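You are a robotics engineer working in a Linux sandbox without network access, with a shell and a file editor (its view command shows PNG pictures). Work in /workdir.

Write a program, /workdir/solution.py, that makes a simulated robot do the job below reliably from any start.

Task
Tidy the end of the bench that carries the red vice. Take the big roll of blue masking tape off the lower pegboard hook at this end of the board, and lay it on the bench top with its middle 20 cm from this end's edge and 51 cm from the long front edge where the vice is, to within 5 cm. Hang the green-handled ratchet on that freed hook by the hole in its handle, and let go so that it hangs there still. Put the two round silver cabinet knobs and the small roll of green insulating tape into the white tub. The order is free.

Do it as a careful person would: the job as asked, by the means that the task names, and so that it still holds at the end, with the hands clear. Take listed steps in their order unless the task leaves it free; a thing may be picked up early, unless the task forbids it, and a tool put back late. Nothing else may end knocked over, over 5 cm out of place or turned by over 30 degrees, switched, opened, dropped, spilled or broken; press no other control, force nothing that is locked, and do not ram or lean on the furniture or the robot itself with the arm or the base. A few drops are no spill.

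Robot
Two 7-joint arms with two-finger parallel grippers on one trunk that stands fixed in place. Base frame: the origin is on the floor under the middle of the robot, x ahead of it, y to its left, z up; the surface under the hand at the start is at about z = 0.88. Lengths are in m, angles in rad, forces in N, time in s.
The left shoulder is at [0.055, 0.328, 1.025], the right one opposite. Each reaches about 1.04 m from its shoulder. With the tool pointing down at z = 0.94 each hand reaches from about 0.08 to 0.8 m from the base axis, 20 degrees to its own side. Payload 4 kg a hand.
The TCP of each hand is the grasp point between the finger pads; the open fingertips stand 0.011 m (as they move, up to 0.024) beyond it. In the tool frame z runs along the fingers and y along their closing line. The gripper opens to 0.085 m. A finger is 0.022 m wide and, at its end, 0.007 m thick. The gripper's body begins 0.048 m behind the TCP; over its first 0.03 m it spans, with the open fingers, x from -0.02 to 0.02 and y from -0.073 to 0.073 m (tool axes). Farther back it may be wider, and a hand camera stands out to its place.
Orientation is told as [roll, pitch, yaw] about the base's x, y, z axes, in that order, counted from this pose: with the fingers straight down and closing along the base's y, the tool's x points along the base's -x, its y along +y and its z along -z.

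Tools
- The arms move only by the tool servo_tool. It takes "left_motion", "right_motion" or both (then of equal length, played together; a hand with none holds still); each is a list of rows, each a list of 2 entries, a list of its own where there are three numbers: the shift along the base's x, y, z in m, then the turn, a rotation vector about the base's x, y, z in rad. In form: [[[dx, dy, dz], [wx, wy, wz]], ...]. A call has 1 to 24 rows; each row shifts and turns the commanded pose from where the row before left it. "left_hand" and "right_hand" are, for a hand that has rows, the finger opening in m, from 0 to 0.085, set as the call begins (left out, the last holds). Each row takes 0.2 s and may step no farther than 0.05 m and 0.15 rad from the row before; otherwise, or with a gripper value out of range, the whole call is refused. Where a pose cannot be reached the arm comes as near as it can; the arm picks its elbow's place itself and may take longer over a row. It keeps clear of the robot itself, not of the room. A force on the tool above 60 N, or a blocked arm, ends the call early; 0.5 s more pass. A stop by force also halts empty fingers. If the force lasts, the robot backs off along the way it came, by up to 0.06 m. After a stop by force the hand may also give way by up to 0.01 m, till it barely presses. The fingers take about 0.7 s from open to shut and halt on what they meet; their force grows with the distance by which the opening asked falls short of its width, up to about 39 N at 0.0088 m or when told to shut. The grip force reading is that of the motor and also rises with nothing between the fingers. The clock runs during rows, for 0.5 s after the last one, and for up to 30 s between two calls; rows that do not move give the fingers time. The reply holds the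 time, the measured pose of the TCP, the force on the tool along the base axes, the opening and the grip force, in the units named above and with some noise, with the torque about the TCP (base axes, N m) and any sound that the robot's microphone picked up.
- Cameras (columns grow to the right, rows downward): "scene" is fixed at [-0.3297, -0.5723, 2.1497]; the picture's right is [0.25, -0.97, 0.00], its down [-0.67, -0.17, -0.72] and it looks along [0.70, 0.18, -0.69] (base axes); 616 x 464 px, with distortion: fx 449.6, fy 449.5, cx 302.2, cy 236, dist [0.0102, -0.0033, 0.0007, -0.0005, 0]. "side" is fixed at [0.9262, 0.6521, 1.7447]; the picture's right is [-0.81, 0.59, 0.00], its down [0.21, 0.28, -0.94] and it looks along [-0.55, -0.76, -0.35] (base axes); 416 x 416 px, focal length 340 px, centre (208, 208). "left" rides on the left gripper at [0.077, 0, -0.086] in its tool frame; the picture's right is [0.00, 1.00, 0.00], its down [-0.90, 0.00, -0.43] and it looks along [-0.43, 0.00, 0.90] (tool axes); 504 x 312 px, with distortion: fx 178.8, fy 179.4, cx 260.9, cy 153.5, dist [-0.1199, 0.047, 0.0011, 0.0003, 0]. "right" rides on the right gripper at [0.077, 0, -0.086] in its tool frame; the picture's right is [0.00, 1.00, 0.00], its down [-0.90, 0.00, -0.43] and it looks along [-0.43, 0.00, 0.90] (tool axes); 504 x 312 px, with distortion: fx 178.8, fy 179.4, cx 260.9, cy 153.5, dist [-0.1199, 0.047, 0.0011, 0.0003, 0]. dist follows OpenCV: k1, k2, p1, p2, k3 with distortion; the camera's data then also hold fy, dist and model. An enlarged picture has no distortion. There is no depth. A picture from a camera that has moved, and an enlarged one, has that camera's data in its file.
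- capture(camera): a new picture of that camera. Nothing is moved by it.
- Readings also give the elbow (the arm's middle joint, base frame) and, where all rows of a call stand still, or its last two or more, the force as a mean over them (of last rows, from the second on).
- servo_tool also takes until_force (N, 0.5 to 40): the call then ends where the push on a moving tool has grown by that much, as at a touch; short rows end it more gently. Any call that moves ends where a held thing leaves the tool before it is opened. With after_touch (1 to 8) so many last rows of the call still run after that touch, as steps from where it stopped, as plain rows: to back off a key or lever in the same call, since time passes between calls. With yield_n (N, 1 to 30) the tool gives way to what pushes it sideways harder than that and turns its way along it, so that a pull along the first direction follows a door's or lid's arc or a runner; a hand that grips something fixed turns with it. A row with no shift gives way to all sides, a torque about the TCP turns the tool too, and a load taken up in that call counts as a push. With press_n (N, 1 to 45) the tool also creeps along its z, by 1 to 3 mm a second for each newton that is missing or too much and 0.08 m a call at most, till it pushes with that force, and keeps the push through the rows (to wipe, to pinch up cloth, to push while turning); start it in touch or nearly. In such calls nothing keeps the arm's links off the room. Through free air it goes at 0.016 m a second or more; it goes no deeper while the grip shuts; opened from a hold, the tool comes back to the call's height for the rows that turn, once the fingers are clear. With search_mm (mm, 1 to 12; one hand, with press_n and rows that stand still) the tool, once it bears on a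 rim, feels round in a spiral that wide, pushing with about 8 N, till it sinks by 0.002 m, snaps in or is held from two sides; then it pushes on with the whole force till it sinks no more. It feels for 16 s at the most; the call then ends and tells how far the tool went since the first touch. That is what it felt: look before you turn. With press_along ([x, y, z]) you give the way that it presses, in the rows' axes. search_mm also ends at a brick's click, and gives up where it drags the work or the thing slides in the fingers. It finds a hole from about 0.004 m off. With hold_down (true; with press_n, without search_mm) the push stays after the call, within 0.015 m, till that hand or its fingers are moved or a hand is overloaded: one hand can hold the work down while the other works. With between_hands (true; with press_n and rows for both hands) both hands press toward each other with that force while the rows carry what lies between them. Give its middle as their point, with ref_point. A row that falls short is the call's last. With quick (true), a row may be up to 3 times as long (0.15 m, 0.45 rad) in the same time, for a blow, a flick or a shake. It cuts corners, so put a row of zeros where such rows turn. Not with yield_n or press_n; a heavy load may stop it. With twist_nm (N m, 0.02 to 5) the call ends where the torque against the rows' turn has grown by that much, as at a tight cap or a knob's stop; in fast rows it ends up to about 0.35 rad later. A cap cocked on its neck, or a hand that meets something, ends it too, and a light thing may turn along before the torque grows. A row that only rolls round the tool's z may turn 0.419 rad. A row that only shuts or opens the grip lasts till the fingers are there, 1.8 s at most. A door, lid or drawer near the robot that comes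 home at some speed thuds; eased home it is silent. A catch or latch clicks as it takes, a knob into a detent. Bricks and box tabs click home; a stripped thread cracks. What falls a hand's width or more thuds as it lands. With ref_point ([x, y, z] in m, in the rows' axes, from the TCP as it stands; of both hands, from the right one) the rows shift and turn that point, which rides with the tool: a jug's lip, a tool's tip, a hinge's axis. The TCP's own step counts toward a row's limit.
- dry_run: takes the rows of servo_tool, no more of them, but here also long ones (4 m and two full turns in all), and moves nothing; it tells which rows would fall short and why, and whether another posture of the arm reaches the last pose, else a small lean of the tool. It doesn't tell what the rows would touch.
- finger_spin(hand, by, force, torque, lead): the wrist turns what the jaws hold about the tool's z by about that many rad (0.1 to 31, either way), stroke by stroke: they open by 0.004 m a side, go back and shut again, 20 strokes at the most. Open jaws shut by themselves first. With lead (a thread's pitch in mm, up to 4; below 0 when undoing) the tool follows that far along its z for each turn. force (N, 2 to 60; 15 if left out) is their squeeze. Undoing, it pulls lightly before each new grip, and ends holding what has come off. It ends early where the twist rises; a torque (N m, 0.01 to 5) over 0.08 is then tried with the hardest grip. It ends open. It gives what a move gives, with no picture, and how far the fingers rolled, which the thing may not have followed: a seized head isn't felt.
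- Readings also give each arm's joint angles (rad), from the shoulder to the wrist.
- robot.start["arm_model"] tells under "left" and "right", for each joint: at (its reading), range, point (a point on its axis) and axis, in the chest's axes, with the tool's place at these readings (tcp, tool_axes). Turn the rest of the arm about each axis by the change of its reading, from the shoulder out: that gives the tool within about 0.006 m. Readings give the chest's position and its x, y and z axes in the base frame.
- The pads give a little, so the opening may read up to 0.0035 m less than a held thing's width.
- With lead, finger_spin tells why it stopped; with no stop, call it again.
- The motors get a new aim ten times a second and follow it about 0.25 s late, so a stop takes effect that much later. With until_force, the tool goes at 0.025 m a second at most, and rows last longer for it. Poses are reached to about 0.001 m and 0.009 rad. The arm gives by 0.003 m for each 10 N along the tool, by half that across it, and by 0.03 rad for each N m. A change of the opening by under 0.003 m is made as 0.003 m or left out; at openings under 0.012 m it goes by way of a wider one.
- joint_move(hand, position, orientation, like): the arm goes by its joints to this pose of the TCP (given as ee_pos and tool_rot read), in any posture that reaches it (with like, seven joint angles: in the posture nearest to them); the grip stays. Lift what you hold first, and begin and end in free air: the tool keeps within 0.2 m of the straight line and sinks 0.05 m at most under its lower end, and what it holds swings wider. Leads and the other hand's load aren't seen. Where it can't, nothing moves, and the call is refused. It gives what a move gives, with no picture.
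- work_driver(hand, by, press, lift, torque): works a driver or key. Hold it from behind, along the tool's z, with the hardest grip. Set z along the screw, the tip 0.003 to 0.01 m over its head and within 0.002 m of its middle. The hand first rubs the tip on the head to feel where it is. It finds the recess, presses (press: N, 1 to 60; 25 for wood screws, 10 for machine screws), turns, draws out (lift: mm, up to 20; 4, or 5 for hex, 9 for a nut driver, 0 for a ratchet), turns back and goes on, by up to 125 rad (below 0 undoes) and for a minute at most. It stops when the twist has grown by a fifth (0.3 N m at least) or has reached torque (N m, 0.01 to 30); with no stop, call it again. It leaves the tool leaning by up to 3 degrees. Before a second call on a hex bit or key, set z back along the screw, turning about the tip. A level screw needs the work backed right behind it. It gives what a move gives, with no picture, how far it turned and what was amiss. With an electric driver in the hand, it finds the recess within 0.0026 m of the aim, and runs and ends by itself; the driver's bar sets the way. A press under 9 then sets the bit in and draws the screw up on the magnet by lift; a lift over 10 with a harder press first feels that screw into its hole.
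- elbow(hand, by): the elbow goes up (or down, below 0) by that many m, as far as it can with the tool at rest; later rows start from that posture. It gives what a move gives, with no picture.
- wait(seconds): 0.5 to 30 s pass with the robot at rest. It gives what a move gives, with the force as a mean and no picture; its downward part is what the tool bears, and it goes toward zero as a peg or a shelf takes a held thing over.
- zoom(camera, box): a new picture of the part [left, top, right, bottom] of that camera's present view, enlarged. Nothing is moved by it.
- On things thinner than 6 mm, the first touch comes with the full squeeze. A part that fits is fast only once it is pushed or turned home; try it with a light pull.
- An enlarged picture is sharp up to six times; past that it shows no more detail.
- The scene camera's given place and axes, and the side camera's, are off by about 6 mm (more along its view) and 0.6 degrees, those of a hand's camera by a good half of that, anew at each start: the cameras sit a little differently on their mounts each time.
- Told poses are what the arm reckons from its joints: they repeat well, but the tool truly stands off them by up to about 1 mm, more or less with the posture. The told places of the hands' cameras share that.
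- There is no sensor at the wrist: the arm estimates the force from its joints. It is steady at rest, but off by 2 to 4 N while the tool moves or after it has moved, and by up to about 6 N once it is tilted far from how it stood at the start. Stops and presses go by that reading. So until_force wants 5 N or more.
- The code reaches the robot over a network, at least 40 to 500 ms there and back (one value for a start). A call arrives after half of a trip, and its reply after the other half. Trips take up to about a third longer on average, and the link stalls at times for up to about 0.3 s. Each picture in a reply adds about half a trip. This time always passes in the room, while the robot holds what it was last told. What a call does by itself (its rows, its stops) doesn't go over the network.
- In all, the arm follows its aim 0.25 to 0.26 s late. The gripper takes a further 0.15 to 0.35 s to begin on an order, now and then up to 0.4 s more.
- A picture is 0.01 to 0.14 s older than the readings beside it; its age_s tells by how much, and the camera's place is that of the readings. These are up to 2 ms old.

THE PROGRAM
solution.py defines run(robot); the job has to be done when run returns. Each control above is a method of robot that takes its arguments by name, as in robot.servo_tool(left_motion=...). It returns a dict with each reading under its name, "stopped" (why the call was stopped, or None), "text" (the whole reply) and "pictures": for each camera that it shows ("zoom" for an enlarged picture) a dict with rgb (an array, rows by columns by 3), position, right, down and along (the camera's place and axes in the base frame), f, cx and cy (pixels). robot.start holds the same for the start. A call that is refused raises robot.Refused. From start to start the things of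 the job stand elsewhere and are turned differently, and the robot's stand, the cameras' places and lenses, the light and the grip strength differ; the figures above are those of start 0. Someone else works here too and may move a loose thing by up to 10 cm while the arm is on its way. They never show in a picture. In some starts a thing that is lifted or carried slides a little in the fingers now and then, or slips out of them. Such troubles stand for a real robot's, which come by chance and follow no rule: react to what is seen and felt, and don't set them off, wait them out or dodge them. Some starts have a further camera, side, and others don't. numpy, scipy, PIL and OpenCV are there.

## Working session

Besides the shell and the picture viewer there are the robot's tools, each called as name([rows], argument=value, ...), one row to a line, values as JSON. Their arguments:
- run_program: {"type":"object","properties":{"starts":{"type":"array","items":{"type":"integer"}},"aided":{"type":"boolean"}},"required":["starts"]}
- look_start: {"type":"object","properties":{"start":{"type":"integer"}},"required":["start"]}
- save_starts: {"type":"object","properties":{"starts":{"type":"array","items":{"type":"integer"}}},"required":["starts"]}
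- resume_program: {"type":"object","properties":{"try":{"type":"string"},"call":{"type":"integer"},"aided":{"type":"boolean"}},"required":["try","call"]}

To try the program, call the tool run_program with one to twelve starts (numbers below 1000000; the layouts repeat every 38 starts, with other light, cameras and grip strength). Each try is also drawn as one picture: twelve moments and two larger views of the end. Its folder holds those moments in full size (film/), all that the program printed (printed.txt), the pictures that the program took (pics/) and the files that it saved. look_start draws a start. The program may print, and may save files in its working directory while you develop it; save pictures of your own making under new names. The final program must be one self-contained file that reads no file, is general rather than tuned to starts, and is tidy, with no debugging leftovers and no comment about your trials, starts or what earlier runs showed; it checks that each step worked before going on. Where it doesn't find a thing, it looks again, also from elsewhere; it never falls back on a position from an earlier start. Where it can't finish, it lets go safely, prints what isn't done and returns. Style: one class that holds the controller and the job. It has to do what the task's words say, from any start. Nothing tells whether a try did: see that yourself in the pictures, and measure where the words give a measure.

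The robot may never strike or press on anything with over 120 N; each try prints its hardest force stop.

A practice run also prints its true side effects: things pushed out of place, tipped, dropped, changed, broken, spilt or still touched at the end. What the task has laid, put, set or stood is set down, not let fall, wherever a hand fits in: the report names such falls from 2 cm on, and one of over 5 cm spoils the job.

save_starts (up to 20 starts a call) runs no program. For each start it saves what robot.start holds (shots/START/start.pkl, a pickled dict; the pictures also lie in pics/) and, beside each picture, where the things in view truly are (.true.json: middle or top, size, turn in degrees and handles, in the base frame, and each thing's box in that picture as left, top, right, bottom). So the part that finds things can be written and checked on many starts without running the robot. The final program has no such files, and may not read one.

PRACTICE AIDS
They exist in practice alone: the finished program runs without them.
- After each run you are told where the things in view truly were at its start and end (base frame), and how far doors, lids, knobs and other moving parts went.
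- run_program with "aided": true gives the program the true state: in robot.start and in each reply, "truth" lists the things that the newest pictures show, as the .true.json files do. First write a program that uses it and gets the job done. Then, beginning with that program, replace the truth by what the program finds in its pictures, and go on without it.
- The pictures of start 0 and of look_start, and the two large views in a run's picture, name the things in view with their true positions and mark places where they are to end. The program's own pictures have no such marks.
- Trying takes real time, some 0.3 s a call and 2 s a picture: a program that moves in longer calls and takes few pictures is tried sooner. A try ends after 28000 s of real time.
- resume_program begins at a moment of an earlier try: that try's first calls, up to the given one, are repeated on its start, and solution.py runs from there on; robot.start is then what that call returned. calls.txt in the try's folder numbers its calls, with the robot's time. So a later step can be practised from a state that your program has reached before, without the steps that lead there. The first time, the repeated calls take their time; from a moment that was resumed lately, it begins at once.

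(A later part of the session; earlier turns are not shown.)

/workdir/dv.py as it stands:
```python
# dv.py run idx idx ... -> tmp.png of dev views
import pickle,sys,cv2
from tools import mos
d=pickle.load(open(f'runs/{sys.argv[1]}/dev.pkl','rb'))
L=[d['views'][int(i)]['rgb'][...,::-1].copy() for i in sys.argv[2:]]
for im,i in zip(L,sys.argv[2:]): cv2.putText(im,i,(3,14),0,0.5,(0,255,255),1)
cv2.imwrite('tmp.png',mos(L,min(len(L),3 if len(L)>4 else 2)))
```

```bash
cd /workdir; grep -nE "STEP (pick|put|thread)|SPOT|PRINT|AIM|TUB|slip|left the" runs/051_start20/log.txt | head -50 | cut -c1-250
```

```text
14:STEP pick tape t 29.7
16:SPOT tape view 10 score 0.86 (0.4350 -0.2937 0.8800) yaw -15.0 shift [-1.   0.3]
20:STEP put  t 70.1
21:AIM [-25. -15.  15.]
23:SPOT tub view 11 score 1.11 (0.5835 -0.3730 0.8800) yaw 11.5 shift [-0.8 -1.2]
28:TUB view 12 (0.5842 -0.3718 0.8800) yaw 11.5 tub[1.17] tape[0.95, 0.22, 0.15] knob[0.77, 0.43, 0.34] [('tape', [-21.0, -13.0])]
30:STEP pick knob t 87.9
32:SPOT knob view 13 score 0.76 (0.2235 -0.5993 0.8800) yaw -105.0 shift [1.5 1.7]
36:STEP put  t 106.3
37:AIM [ 0. 30. 15.]
39:SPOT tub view 14 score 1.00 (0.5835 -0.3730 0.8800) yaw 11.5 shift [-0.8 -1.2]
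44:TUB view 15 (0.5833 -0.3720 0.8800) yaw 11.5 tub[1.17] tape[0.95, 0.22, 0.15] knob[0.84, 0.75, 0.47] [('tape', [-21.0, -13.0]), ('knob', [1.0, 34.0])]
46:STEP pick knob t 128.9
48:SPOT knob view 16 score 0.61 (0.5603 -0.5670 0.8800) yaw -105.0 shift [0.3 1. ]
51:  mv t=147.6 (0.5480 -0.6040 0.9887) hlb [-105.0, -23.0, 0.0] err [ -1.    5.2 -10.6] w 0.0 F [-2.9, -1.2, -0.1] q [-0.5, 0.8, 0.6, 1.0, -0.7, 1.7, -0.9] el 1.31 stopped in row 5 (right hand): the held thing left the tool; the commanded pose is no
52:PRINT Trouble: the knob slipped from the fingers.
67:STEP pick knob t 177.9
69:SPOT knob view 27 score 0.71 (0.5494 -0.5741 0.8800) yaw -108.5 shift [0.6 1.9]
73:STEP put  t 204.4
74:AIM [30.  5. 15.]
75:  mv t=210.3 (0.4893 -0.2989 1.0602) hlb [38.0, -23.0, -0.0] err [-113.6   19.4   45.9] w 0.0 F [-0.9, 0.3, -0.9] q [0.2, 0.6, 0.0, 1.1, 0.2, 1.8, 0.5] el 1.38 stopped in row 22 (right hand): the held thing left the tool; the commanded pose is now
76:PRINT Trouble: the knob slipped from the fingers.
91:STEP pick ratchet t 242.8
93:SPOT ratchet view 38 score 0.84 (0.3084 -0.4795 0.8800) yaw 28.2 shift [2.2 0.1]
97:STEP put  t 265.8
98:  mv t=269.4 (0.5021 -0.6371 1.0088) hlb [-92.0, 0.0, 0.0] err [-3.9  4.4  1.3] w 0.0 F [-2.0, 1.2, -0.2] q [-0.4, 0.6, 0.4, 1.2, -0.2, 1.4, -0.8] el 1.37 stopped in row 9 (right hand): the held thing left the tool; the commanded pose is now the 
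99:PRINT Trouble: the ratchet slipped from the fingers.
114:STEP pick ratchet t 299.2
116:SPOT ratchet view 49 score 0.87 (0.4593 -0.6261 0.8800) yaw 70.6 shift [2.3 3.4]
120:STEP put  t 321.9
125:SPOT ratchet view 50 score 0.80 (0.5070 -0.6670 0.8800) yaw 90.0 shift [1. 2.]
137:STEP put  t 358.2
142:SPOT roll view 54 score 0.82 (0.3980 -0.6670 0.8800) yaw 0.0 shift [-3.  2.]
145:STEP pick ratchet t 374.0
147:SPOT ratchet view 55 score 1.08 (0.5070 -0.6710 0.8800) yaw 91.4 shift [ 0. -3.]
151:STEP thread  t 385.0
165:  mv t=400.6 (0.3904 -0.6451 1.5854) hlb [-90.0, 87.0, 0.0] err [-0.2 -4.9  3.8] w 0.0 F [0.4, 2.9, -2.0] q [0.1, 0.1, 0.2, 0.9, 1.4, 1.6, -1.0] el 1.44 stopped in row 3 (right hand): the held thing left the tool; the commanded pose is now the 
167:PRINT Trouble: the ratchet slipped from the fingers.
190:PRINT Trouble: the ratchet is not found.
213:PRINT Trouble: the ratchet is not found.
236:STEP pick knob t 616.1
238:SPOT knob view 113 score 0.63 (0.4528 -0.3824 0.8800) yaw -108.6 shift [1.6 1.6]
241:  mv t=652.0 (0.4404 -0.4259 0.9993) hlb [-109.0, -23.0, -0.0] err [ 1.9 -1.2  0. ] w 0.0 F [-3.4, 0.7, -1.5] q [0.2, 0.4, 1.0, 1.8, -0.7, 1.4, -0.9] el 1.41 stopped in row 5 (right hand): the held thing left the tool; the commanded pose is now t
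242:PRINT Trouble: the knob slipped from the fingers.
265:STEP pick knob t 712.5
267:SPOT knob view 131 score 0.75 (0.4368 -0.4220 0.8800) yaw -78.2 shift [0.6 2.2]
271:STEP put  t 746.7
272:AIM [30.  5. 15.]
274:SPOT tub view 132 score 0.93 (0.5834 -0.3729 0.8800) yaw 11.8 shift [-0.8 -1.2]
279:TUB view 133 (0.5871 -0.3711 0.8800) yaw 11.1 tub[1.17] tape[0.95, 0.22, 0.15] knob[0.82, 0.72, 0.41] [('tape', [-25.0, -14.0]), ('knob', [0.0, 34.0])]
```

```bash
cd /workdir && cat off2.txt | cut -c1-170
```

```text
0 | t l0 g18#0v 6#18v (25 15 0) | k l0 g12#2v 10#18v (-35 10 12) | k l0 g38#1v 6#20v (-20 -30 12) | r l0 g9#13v 55#12v  40s
1 | t l0 g8#0v 6#18v (25 -15 0) | k l0 g21#1v 10#17v (-35 -10 12) | k l-11 g19#2 2#20v (0 30 0) | r l0 g86#1v 36#9v  42s
2 | t l0 g33#17v 6#17v (-25 15 0) | k l0 g27#15v 10#18v (35 10 12) | k l0 g62#1v 6#20v (20 -30 12) | r l0 g16#9v 36#9v  41s
3 | t l11 g18#6 6#20 (25 15 0) | k l-22 g16#15 3#22v (0 -30 6) | k l11 g120#16 8#16 (-35 10 12) | r l31 g11#9 57#8  37s
4 | t l11 g74#17 6#19 (-25 -15 0) | k l11 g60#13 6#18v (20 30 12) | k l22 g17#1 3#15v (30 -15 12) | r l0 g40#1v 36#9v  31s
5 | t l0 g55#17v 6#18v (25 -15 0) | k l-22 g11#0 4#17v (-35 -15 12) | k l0 g15#0v 8#13v (-20 25 12) | !!there is no room to move the ratchet !!notready 39s
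6 | t l11 g11#8 6#18 (25 15 0) | k l0 g22#9v 10#18v (-35 10 12) | k l0 g31#14v 6#20v (-20 -30 12) | r l0 g102#0v 36#9v  105s
7 | t l0 g53#17v 6#18v (25 -15 0) | k l11 g101#14 2#22v (0 30 0) | k l0 g76#1v 9#21v (-35 5 12) | r l-17 g8#9 52#9  122s
8 | t l0 g47#17v 6#18v (25 -15 0) | k l-11 g19#9 8#17 (-35 -10 12) | k l0 g3#0v 3#20v (0 30 6) | r l0 g83#13v 58#9v  59s
9 | t l0 g95#6v 6#18v (25 -15 0) | k l0 g30#18v 10#17v (-35 -10 12) | k l11 g23#1 6#16 (-20 30 12) | r l-17 g33#13 69#12  43s
10 | t l0 g43#6v 6#17v (-25 15 0) | k l-22 g8#9 6#22v (10 -25 6) | k l0 g1#1v 7#21v (35 10 12) | r l-17 g40#13 33#12v  47s
11 | t l-20 g31#18 2#19 (20 -15 0) | k l0 g120#12v 8#22v (-35 -10 12) | k l22 g15#0 -1#20 (-20 25 12) | r l45 g-2#9 21#12  48s
12 | t l0 g54#17v 6#17v (-25 -15 0) | k l-11 g26#15 2#22v (0 30 0) | k l11 g76#16 8#15 (35 -10 12) | r l0 g48#13v 58#9v  58s
13 | t l0 g79#1v 6#18v (25 -15 0) | k l-22 g18#6 3#22v (0 30 6) | k l0 g83#13v 10#15v (-35 -10 12) | r l0 g23#13v 20#12v  54s
14 | t l0 g7#0v 6#18v (25 -15 0) | k l-11 g20#9 8#17 (-35 -10 12) | k l11 g62#13 2#20v (0 30 0) | r l0 g62#13v 55#12v  45s
15 | t l11 g23#17 6#19 (-25 -15 0) | k l11 g15#2 8#17 (35 -10 12) | k l-11 g24#9 2#20v (0 30 0) | r l0 g114#1v 148#1v  40s
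16 | t l-20 g43#13 6#19 (-25 -15 0) | k l0 g34#1v 10#17v (35 -10 12) | k l0 g33#0v 6#20v (20 30 12) | r l17 g34#9 34#9  65s
17 | t l0 g99#6v 6#18v (25 15 0) | k l0 g54#13v 10#18v (-35 10 12) | k l11 g36#1 6#15 (-20 -30 12) | r l31 g6#9 15#13  62s
18 | t l34 g33#17 1#20 (10 20 0) | k l0 g32#1v 5#22v (-40 5 12) | k l-11 g88#14 -3#20 (-10 -20 12) | r l0 g53#9v 36#9v  38s
19 | t l-11 g23#17 6#20v (20 15 0) | k l-11 g-1#0 6#15v (-40 10 12) | k l11 g61#16 4#20v (-20 -30 12) | r l0 g53#13v 58#9v  41s
20 | t l-20 g5#0 6#17v (-25 -15 12) | k l-11 g14#9 1#22v (-5 30 12) | k l-22 g40#12 -0#20 (25 10 12) | r l0 g69#1v 58#9v  42s
21 | t l0 g44#3v 6#17v (-25 -15 0) | k l11 g60#1 8#17 (35 -10 12) | k l-11 g87#12 2#20v (0 30 0) | r l0 g15#13v 55#12v  42s
22 | t l-20 g25#8 6#19 (-25 -15 0) | k l0 g14#9v 8#16v (35 -5 12) | k l0 g17#2v 3#20v (0 30 6) | r l0 g97#9v 36#9v  73s
23 | t l0 g13#0v 6#17v (-25 15 0) | k l0 g22#16v 10#18v (35 10 12) | k l11 g23#14 2#20v (0 -30 0) | r l0 g21#13v 58#9v  75s
24 | t l-34 g5#0 -2#18 (25 -15 0) | k l-11 g10#0 1#22v (5 30 12) | k l-22 g53#14 -1#22 (-25 10 12) | r l17 g16#9 34#9  42s
25 | t l0 g50#6v 6#18v (25 -15 0) | k l0 g19#0v 10#17v (-35 -10 12) | k l11 g56#1 6#16 (-20 30 12) | r l0 g95#9v 36#9v  40s
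26 | t l34 g2#4 6#20v (25 15 0) | k l0 g42#18v 10#18v (-35 10 12) | k l-11 g8#0 2#20v (0 -30 0) | r l0 g93#9v 36#9v  38s
27 | t l0 g30#6v 6#18v (25 -15 0) | k l0 g21#18v 10#17v (-35 -10 12) | k l0 g20#0v 6#20v (-20 30 12) | r l0 g36#13v 56#9v  40s
28 | t l11 g32#17 6#19 (-25 -15 0) | k l0 g28#18v 10#17v (35 -10 12) | k l0 g26#14v 6#20v (20 30 12) | r l-17 g120#13 34#12  44s
29 | t l0 g39#17v 6#17v (-25 -15 0) | k l-11 g30#16 2#22v (-5 30 0) | k l-11 g44#14 8#20 (30 0 12) | r l0 g61#13v 36#9v  42s
30 | t l-11 g36#6 6#18 (25 -15 0) | k l-11 g10#9 4#18v (-15 25 12) | k l-11 g3#0v -3#20 (-20 -20 12) | r l0 g115#1v 36#9v  47s
31 | t l11 g33#17 6#19 (20 -15 0) | k l0 g13#0v 6#15v (-40 -10 12) | k l0 g77#14v 4#20v (-20 30 12) | r l-17 g8#9 52#9  50s
32 | t l34 g61#17 1#20 (-10 20 0) | k l0 g155#18v 5#22v (40 5 12) | k l-11 g22#0 -1#15v (20 -30 12) | r l0 g25#9v 36#9v  41s
33 | t l0 g47#3v 6#17v (-25 -15 0) | k l0 g44#15v 10#17v (35 -10 12) | k l-11 g11#0 2#20v (0 30 0) | r l0 g43#9v 58#9v  41s
34 | t l0 g24#0v 6#17v (-25 -15 0) | k l0 g25#1v 10#17v (35 -10 12) | k l11 g59#1 6#16 (20 30 12) | r l0 g14#13v 60#13v  40s
35 | t l11 g27#17 6#19v (-25 -15 0) | k l0 g23#2v 10#17v (35 -10 12) | k l11 g51#14 6#16 (20 30 12) | r l0 g62#9v 56#9v  39s
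36 | t l11 g16#3 6#19 (25 -15 0) | k l0 g18#18v 10#17v (-35 -10 12) | k l-11 g36#16 2#20v (0 30 0) | r l0 g39#13v 58#9v  43s
37 | t l0 g48#17v 6#17v (-25 -15 0) | k l0 g16#0v 10#17v (35 -10 12) | k l22 g18#13 3#20v (0 30 6) | r l0 g97#13v 58#9v  43s
```

```bash
cd /workdir && sed -n '49,51p;70,75p;94,98p;117,123p;148,166p;239,241p;268,273p' runs/051_start20/log.txt | sed 's/ q \[.*el/ el/' | cut -c1-170; python3 dv.py 051_start20 59 60 61 62
```

```text
  mv t=144.9 (0.5571 -0.5703 0.9078) hlb [-105.0, -23.0, -0.0] err [-1.9  1.3  0.6] w 0.0412 F [-3.0, 0.0, 1.9] el 1.30  
  mv t=146.3 (0.5577 -0.5713 0.9080) hlb [-105.0, -23.0, 0.0] err [-1.3  0.3  0.8] w 0.0312 F [-2.1, -0.1, 1.0] el 1.30  
  mv t=147.6 (0.5480 -0.6040 0.9887) hlb [-105.0, -23.0, 0.0] err [ -1.    5.2 -10.6] w 0.0 F [-2.9, -1.2, -0.1] eld thing left the tool; the commanded pose is now the 
  mv t=201.7 (0.5468 -0.5794 0.9070) hlb [-108.0, -23.0, -0.0] err [-0.8  0.1 -0.2] w 0.0408 F [-0.9, 1.1, 3.3] el 1.31  
  mv t=202.8 (0.5468 -0.5794 0.9071) hlb [-108.0, -23.0, -0.0] err [-0.8  0.1 -0.1] w 0.0316 F [-0.7, 1.4, 3.4] el 1.31  
  mv t=204.4 (0.5338 -0.6171 0.9995) hlb [-108.0, -23.0, -0.0] err [-1.5 -0.6  0.2] w 0.0316 F [-2.9, 0.9, -0.8] el 1.33  
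STEP put  t 204.4
AIM [30.  5. 15.]
  mv t=210.3 (0.4893 -0.2989 1.0602) hlb [38.0, -23.0, -0.0] err [-113.6   19.4   45.9] w 0.0 F [-0.9, 0.3, -0.9] eld thing left the tool; the commanded pose is now th 
  mv t=262.7 (0.3323 -0.4671 0.9088) hlb [-152.0, 0.0, 0.0] err [ 0.5 -0.1  1.3] w 0.04 F [-0.7, -0.8, 1.0] el 1.43  
  mv t=264.1 (0.3323 -0.4672 0.9087) hlb [-152.0, 0.0, 0.0] err [ 0.5 -0.2  1.2] w 0.0156 F [-0.4, -0.9, 0.9] el 1.43  
  mv t=265.8 (0.3325 -0.4669 1.0093) hlb [-152.0, 0.0, 0.0] err [0.7 0.1 1.8] w 0.0156 F [-0.1, 0.1, -4.1] el 1.44  
STEP put  t 265.8
  mv t=269.4 (0.5021 -0.6371 1.0088) hlb [-92.0, 0.0, 0.0] err [-3.9  4.4  1.3] w 0.0 F [-2.0, 1.2, -0.2] eld thing left the tool; the commanded pose is now the 
  mv t=318.8 (0.4667 -0.6032 0.9078) hlb [-109.0, 0.0, 0.0] err [ 0.2 -0.6  0.3] w 0.04 F [0.1, -0.5, 1.7] el 1.37  
  mv t=320.1 (0.4666 -0.6031 0.9075) hlb [-109.0, 0.0, 0.0] err [ 0.1 -0.5  0. ] w 0.0156 F [0.3, 0.2, 1.0] el 1.37  
  mv t=321.9 (0.4672 -0.6027 1.0078) hlb [-109.0, 0.0, 0.0] err [ 0.7 -0.1  0.3] w 0.0156 F [-0.6, 0.6, -2.4] el 1.39  
STEP put  t 321.9
  mv t=324.5 (0.5071 -0.6425 1.0080) hlb [-90.0, 0.0, -0.0] err [ 1.1 -1.   0.5] w 0.0156 F [-1.9, 1.6, -1.1] el 1.36  
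  mv t=329.5 (0.5067 -0.6421 0.9076) hlb [-90.0, -0.0, -0.0] err [ 0.7 -0.6  4.1] w 0.0156 F [-3.5, -1.2, 0.5] el 1.34 stopped in row 4 (right hand): the force on the too
  mv t=330.9 (0.5068 -0.6421 0.9077) hlb [-90.0, -0.0, -0.0] err [0.1 0.  0.1] w 0.0316 F [-3.5, -1.1, 2.9] el 1.34  
  mv t=381.9 (0.5067 -0.6271 0.9062) hlb [-90.0, 55.0, -0.0] err [-0.3 -0.1  0.2] w 0.04 F [1.9, 4.1, -0.6] el 1.34  
  mv t=383.3 (0.5065 -0.6271 0.9063) hlb [-90.0, 55.0, -0.0] err [-0.5 -0.1  0.3] w 0.0152 F [1.7, 3.4, -0.9] el 1.34  
  mv t=385.0 (0.5069 -0.5444 0.9643) hlb [-90.0, 55.0, -0.0] err [-0.1  0.7  0.9] w 0.0152 F [0.9, 2.5, -4.8] el 1.37  
STEP thread  t 385.0
  mv t=389.0 (0.4350 -0.5903 1.5609) hlb [-85.0, 85.0, -2.0] err [-0.3  0.8  1.6] w 0.0148 F [1.8, 2.9, -7.9] el 1.44  
  mv t=390.6 (0.3353 -0.5906 1.5598) hlb [-85.0, 85.0, -2.0] err [0.  0.5 0.5] w 0.0148 F [1.7, 2.8, -5.4] el 1.45  
  mv t=392.0 (0.3856 -0.5907 1.5703) hlb [-85.0, 85.0, -2.0] err [0.3 0.4 1. ] w 0.0148 F [1.3, 2.3, -7.0] el 1.44  
TRACE prong view 58 1.89 (0.4019 -0.7748 1.6465) shift [-1.1 -0.8 -0.5]
TRACE cap view 59 2.26 (0.3986 -0.7204 1.6180) shift [  1.3 -10.4  -3.4]
  mv t=393.6 (0.3913 -0.5971 1.6180) hlb [-90.0, 86.0, 0.0] err [ 0.3 -0.4  1.2] w 0.0148 F [-0.1, 4.8, -7.3] el 1.43  
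  mv t=394.8 (0.3901 -0.6373 1.6135) hlb [-90.0, 86.0, 0.0] err [-0.7  0.1  0.9] w 0.0148 F [2.1, 3.3, -7.3] el 1.44  
TRACE cap view 60 2.54 (0.3902 -0.7678 1.6656) shift [-0.2 -1.6  0.5]
  mv t=395.9 (0.3907 -0.6384 1.6062) hlb [-90.0, 86.0, 0.0] err [-0.1  0.3  0.7] w 0.0148 F [3.0, 2.3, -4.9] el 1.44  
  mv t=396.7 (0.3908 -0.6380 1.6063) hlb [-90.0, 86.0, 0.0] err [0.2 0.7 0.7] w 0.0148 F [4.2, 2.8, -4.3] el 1.44  
  mv t=398.0 (0.3908 -0.6433 1.5961) hlb [-90.0, 86.0, 0.0] err [0.2 0.1 0.5] w 0.0148 F [0.8, 4.3, -3.8] el 1.44  
TRACE cap view 61 2.65 (0.3906 -0.7738 1.6483) shift [-0.6  0.   0.1]
  mv t=399.7 (0.3907 -0.6484 1.5867) hlb [-90.0, 86.0, 0.0] err [ 0.1 -0.2  1. ] w 0.0148 F [2.3, 4.9, -3.5] el 1.44  
  mv t=400.6 (0.3904 -0.6451 1.5854) hlb [-90.0, 87.0, 0.0] err [-0.2 -4.9  3.8] w 0.0 F [0.4, 2.9, -2.0] eld thing left the tool; the commanded pose is now the 
  mv t=405.1 (0.3907 -0.5651 1.6134) hlb [-90.0, 87.0, 0.0] err [0.3 0.  0. ] w 0.0 F [1.6, 1.8, -4.0] el 1.43  
  mv t=649.1 (0.4523 -0.3887 0.9071) hlb [-109.0, -23.0, -0.0] err [ 1.3 -0.9 -0.1] w 0.0412 F [-3.2, 0.3, 1.8] el 1.38  
  mv t=650.4 (0.4522 -0.3888 0.9073) hlb [-109.0, -23.0, -0.0] err [ 1.2 -1.   0.1] w 0.0312 F [-3.3, 0.5, 2.2] el 1.38  
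  mv t=652.0 (0.4404 -0.4259 0.9993) hlb [-109.0, -23.0, -0.0] err [ 1.9 -1.2  0. ] w 0.0 F [-3.4, 0.7, -1.5] eld thing left the tool; the commanded pose is now the 
  mv t=743.6 (0.4403 -0.4286 0.9069) hlb [-78.0, -23.0, 0.0] err [ 2.3 -1.  -0.3] w 0.0412 F [-1.7, -0.1, 1.1] el 1.36  
  mv t=744.9 (0.4403 -0.4285 0.9068) hlb [-78.0, -23.0, 0.0] err [ 2.3 -0.9 -0.4] w 0.0312 F [-1.9, -0.1, 1.2] el 1.36  
  mv t=746.7 (0.4477 -0.4665 0.9992) hlb [-78.0, -23.0, 0.0] err [ 1.8 -0.8 -0.1] w 0.0312 F [-2.1, -0.2, 0.0] el 1.38  
STEP put  t 746.7
AIM [30.  5. 15.]
  mv t=754.1 (0.6052 -0.3191 1.0142) hlb [102.0, -23.0, -0.0] err [ 1.7 -1.2 -0.1] w 0.0304 F [-1.9, 0.8, -1.0] el 1.38  
```

View /workdir/tmp.png

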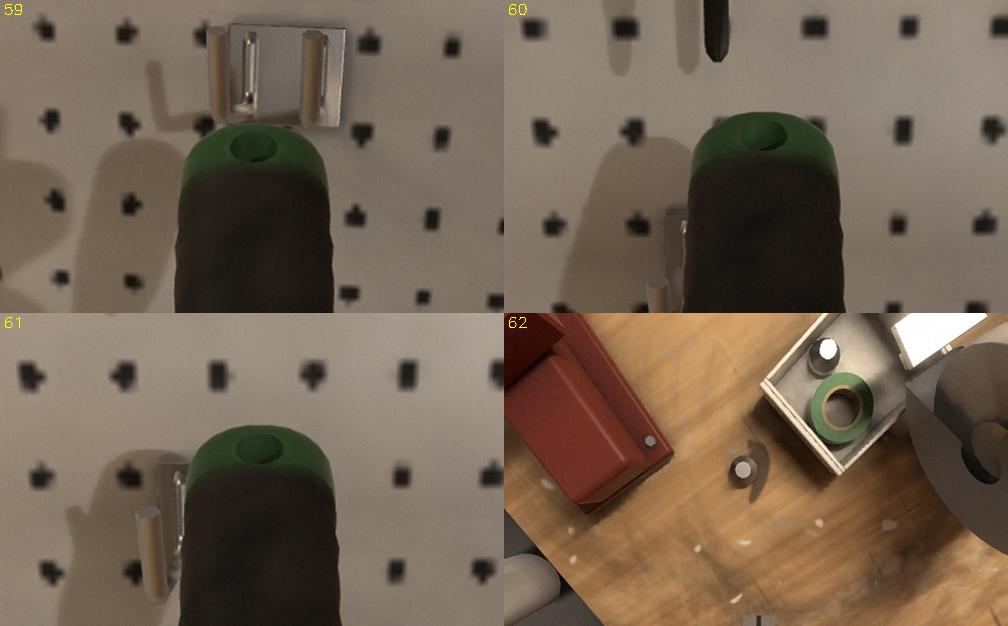

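View /workdir/runs/051_start20/film.png

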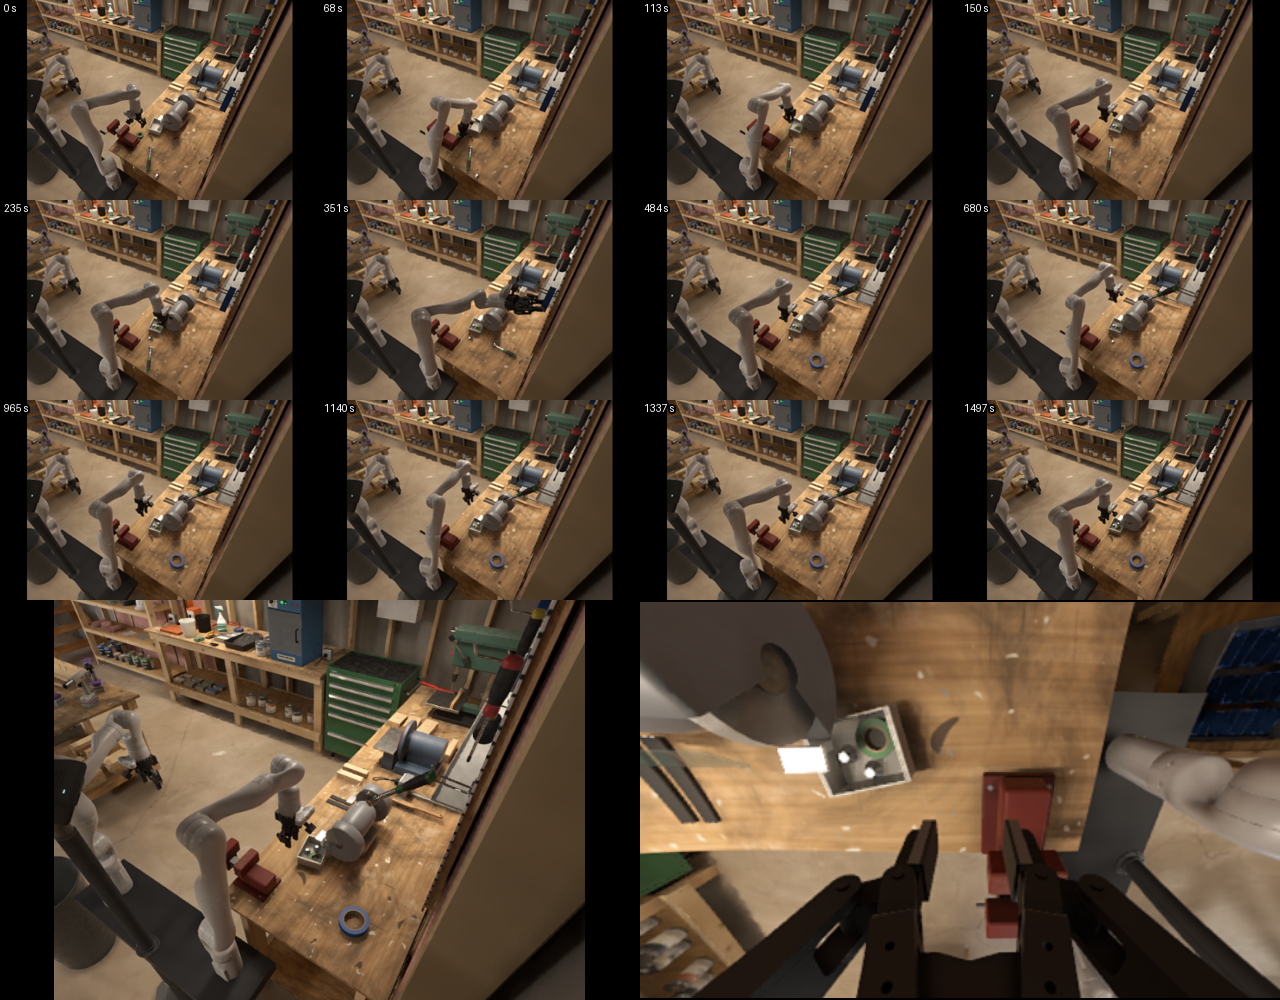

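```bash
cd /workdir && grep -vE "mv t.*[0-9]  $|SCORES" runs/051_start24/log.txt | sed 's/ q \[.*\] el/ el/' | head -36 | cut -c1-250; grep -E "TUB" runs/051_start20/log.txt | sed -n '3,6p' | cut -c1-220
```

```text
SURVEY corner (0.1510 -0.1590 0.8800) tub(0.5800 -0.3632 0.8800) yaw 11.5 ratchet(0.4703 -0.5728 0.8800) yaw -25.4 tape(0.3860 -0.2010 0.8800) yaw -90.0 knob(0.3710 -0.3470 0.8800) yaw -90.0 knob(0.2790 -0.5510 0.8800) yaw -90.0 tub: []
STEP deliver tape t 31.0
STEP pick tape t 31.0
SPOT tape view 10 score 0.71 (0.3869 -0.2015 0.8800) yaw -30.0 shift [ 0.9 -0.5]
STEP put  t 71.2
AIM [ 25. -15.   3.]
SPOT tub view 11 score 0.56 (0.5743 -0.3316 0.8800) yaw 18.4 shift [-5.7 31.6]
  mv t=81.3 (0.5875 -0.3412 0.9514) hlb [87.0, -34.0, -0.0] err [ 1.5 22.5 37.5] w 0.0143 F [-1.1, -0.3, 0.1] el 1.34 stopped in row 3 (right hand): the force on the tool changed by as much as was asked; the  
PRINT Trouble: something is in the way of the tape.
SURVEY corner (0.1510 -0.1590 0.8800) tub(0.5810 -0.3630 0.8800) yaw 11.6 ratchet(0.4708 -0.5736 0.8800) yaw -25.3 knob(0.3710 -0.3470 0.8800) yaw -78.5 knob(0.2790 -0.5510 0.8800) yaw -78.5 tub: []
STEP deliver tape t 117.3
STEP put  t 117.3
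AIM [ 25. -15.   3.]
  mv t=130.1 (0.4883 -0.3272 1.1397) hlb [-50.0, -2.0, -0.0] err [-102.1  -20.   139.2] w 0.0 F [-0.7, 0.6, -0.4] el 1.43 stopped in row 8 (right hand): the held thing left the tool; the commanded pose is now the 
PRINT Trouble: the tape slipped from the fingers.
SURVEY corner (0.1510 -0.1590 0.8800) tub(0.5831 -0.3635 0.8800) yaw 11.7 ratchet(0.4708 -0.5732 0.8800) yaw -25.5 tape(0.4802 -0.4282 0.8800) yaw -78.4 knob(0.3710 -0.3470 0.8800) yaw -78.4 knob(0.2790 -0.5510 0.8800) yaw -78.4 tub: []
STEP deliver tape t 160.6
STEP pick tape t 160.6
SPOT tape view 31 score 0.87 (0.4802 -0.4282 0.8800) yaw -138.4 shift [0. 0.]
STEP put  t 198.0
AIM [ 25. -15.   3.]
SPOT tub view 32 score 0.58 (0.5839 -0.3623 0.8800) yaw 11.7 shift [0.8 1.2]
  mv t=211.2 (0.5916 -0.3328 0.9639) hlb [87.0, -35.0, -0.0] err [ 2.5 31.3 50. ] w 0.014 F [-1.1, -0.7, -1.6] el 1.34 stopped in row 2 (right hand): the force on the tool changed by as much as was asked; the  
PRINT Trouble: something is in the way of the tape.
SURVEY corner (0.1510 -0.1590 0.8800) tub(0.5831 -0.3635 0.8800) yaw 11.7 ratchet(0.4712 -0.5732 0.8800) yaw -25.2 knob(0.3710 -0.3470 0.8800) yaw -78.3 knob(0.2790 -0.5510 0.8800) yaw -78.3 tub: []
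STEP deliver knob t 246.9
STEP put  t 246.9
  mv t=258.0 (0.4620 -0.5801 1.0719) hlb [-142.0, -16.0, 0.0] err [  0.3 180.9  74.4] w 0.0 F [-1.6, 0.4, 1.2] el 1.41 stopped in row 11 (right hand): the held thing left the tool; the commanded pose is now th 
PRINT Trouble: the tape slipped from the fingers.
SURVEY corner (0.1510 -0.1590 0.8800) tub(0.5831 -0.3635 0.8800) yaw 11.1 ratchet(0.4712 -0.5724 0.8800) yaw -25.8 tape(0.4150 -0.5154 0.8800) yaw -78.3 knob(0.3710 -0.3470 0.8800) yaw -78.3 knob(0.2790 -0.5510 0.8800) yaw -78.3 tub: []
STEP deliver knob t 290.1
STEP pick knob t 290.1
SPOT knob view 52 score 0.69 (0.3703 -0.3463 0.8800) yaw -48.3 shift [-0.7  0.7]
STEP put  t 318.1
AIM [ 5. 30. 15.]
SPOT tub view 53 score 1.00 (0.5829 -0.3625 0.8800) yaw 11.8 shift [-0.2  1. ]
TUB view 133 (0.5871 -0.3711 0.8800) yaw 11.1 tub[1.17] tape[0.95, 0.22, 0.15] knob[0.82, 0.72, 0.41] [('tape', [-25.0, -14.0]), ('knob', [0.0, 34.0])]
TUB view 144 (0.5870 -0.3710 0.8800) yaw 11.2 tub[1.17] tape[0.95, 0.22, 0.14] knob[0.82, 0.75, 0.42] [('tape', [-25.0, -14.0]), ('knob', [0.0, 34.0])]
TUB view 152 (0.5872 -0.3720 0.8800) yaw 10.6 tub[1.17] tape[0.95, 0.23, 0.15] knob[0.79, 0.74, 0.42] [('tape', [-25.0, -14.0]), ('knob', [0.0, 35.0])]
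TUB view 163 (0.5870 -0.3710 0.8800) yaw 11.3 tub[1.16] tape[0.95, 0.23, 0.14] knob[0.79, 0.71, 0.42] [('tape', [-25.0, -14.0]), ('knob', [0.0, 34.0])]
```

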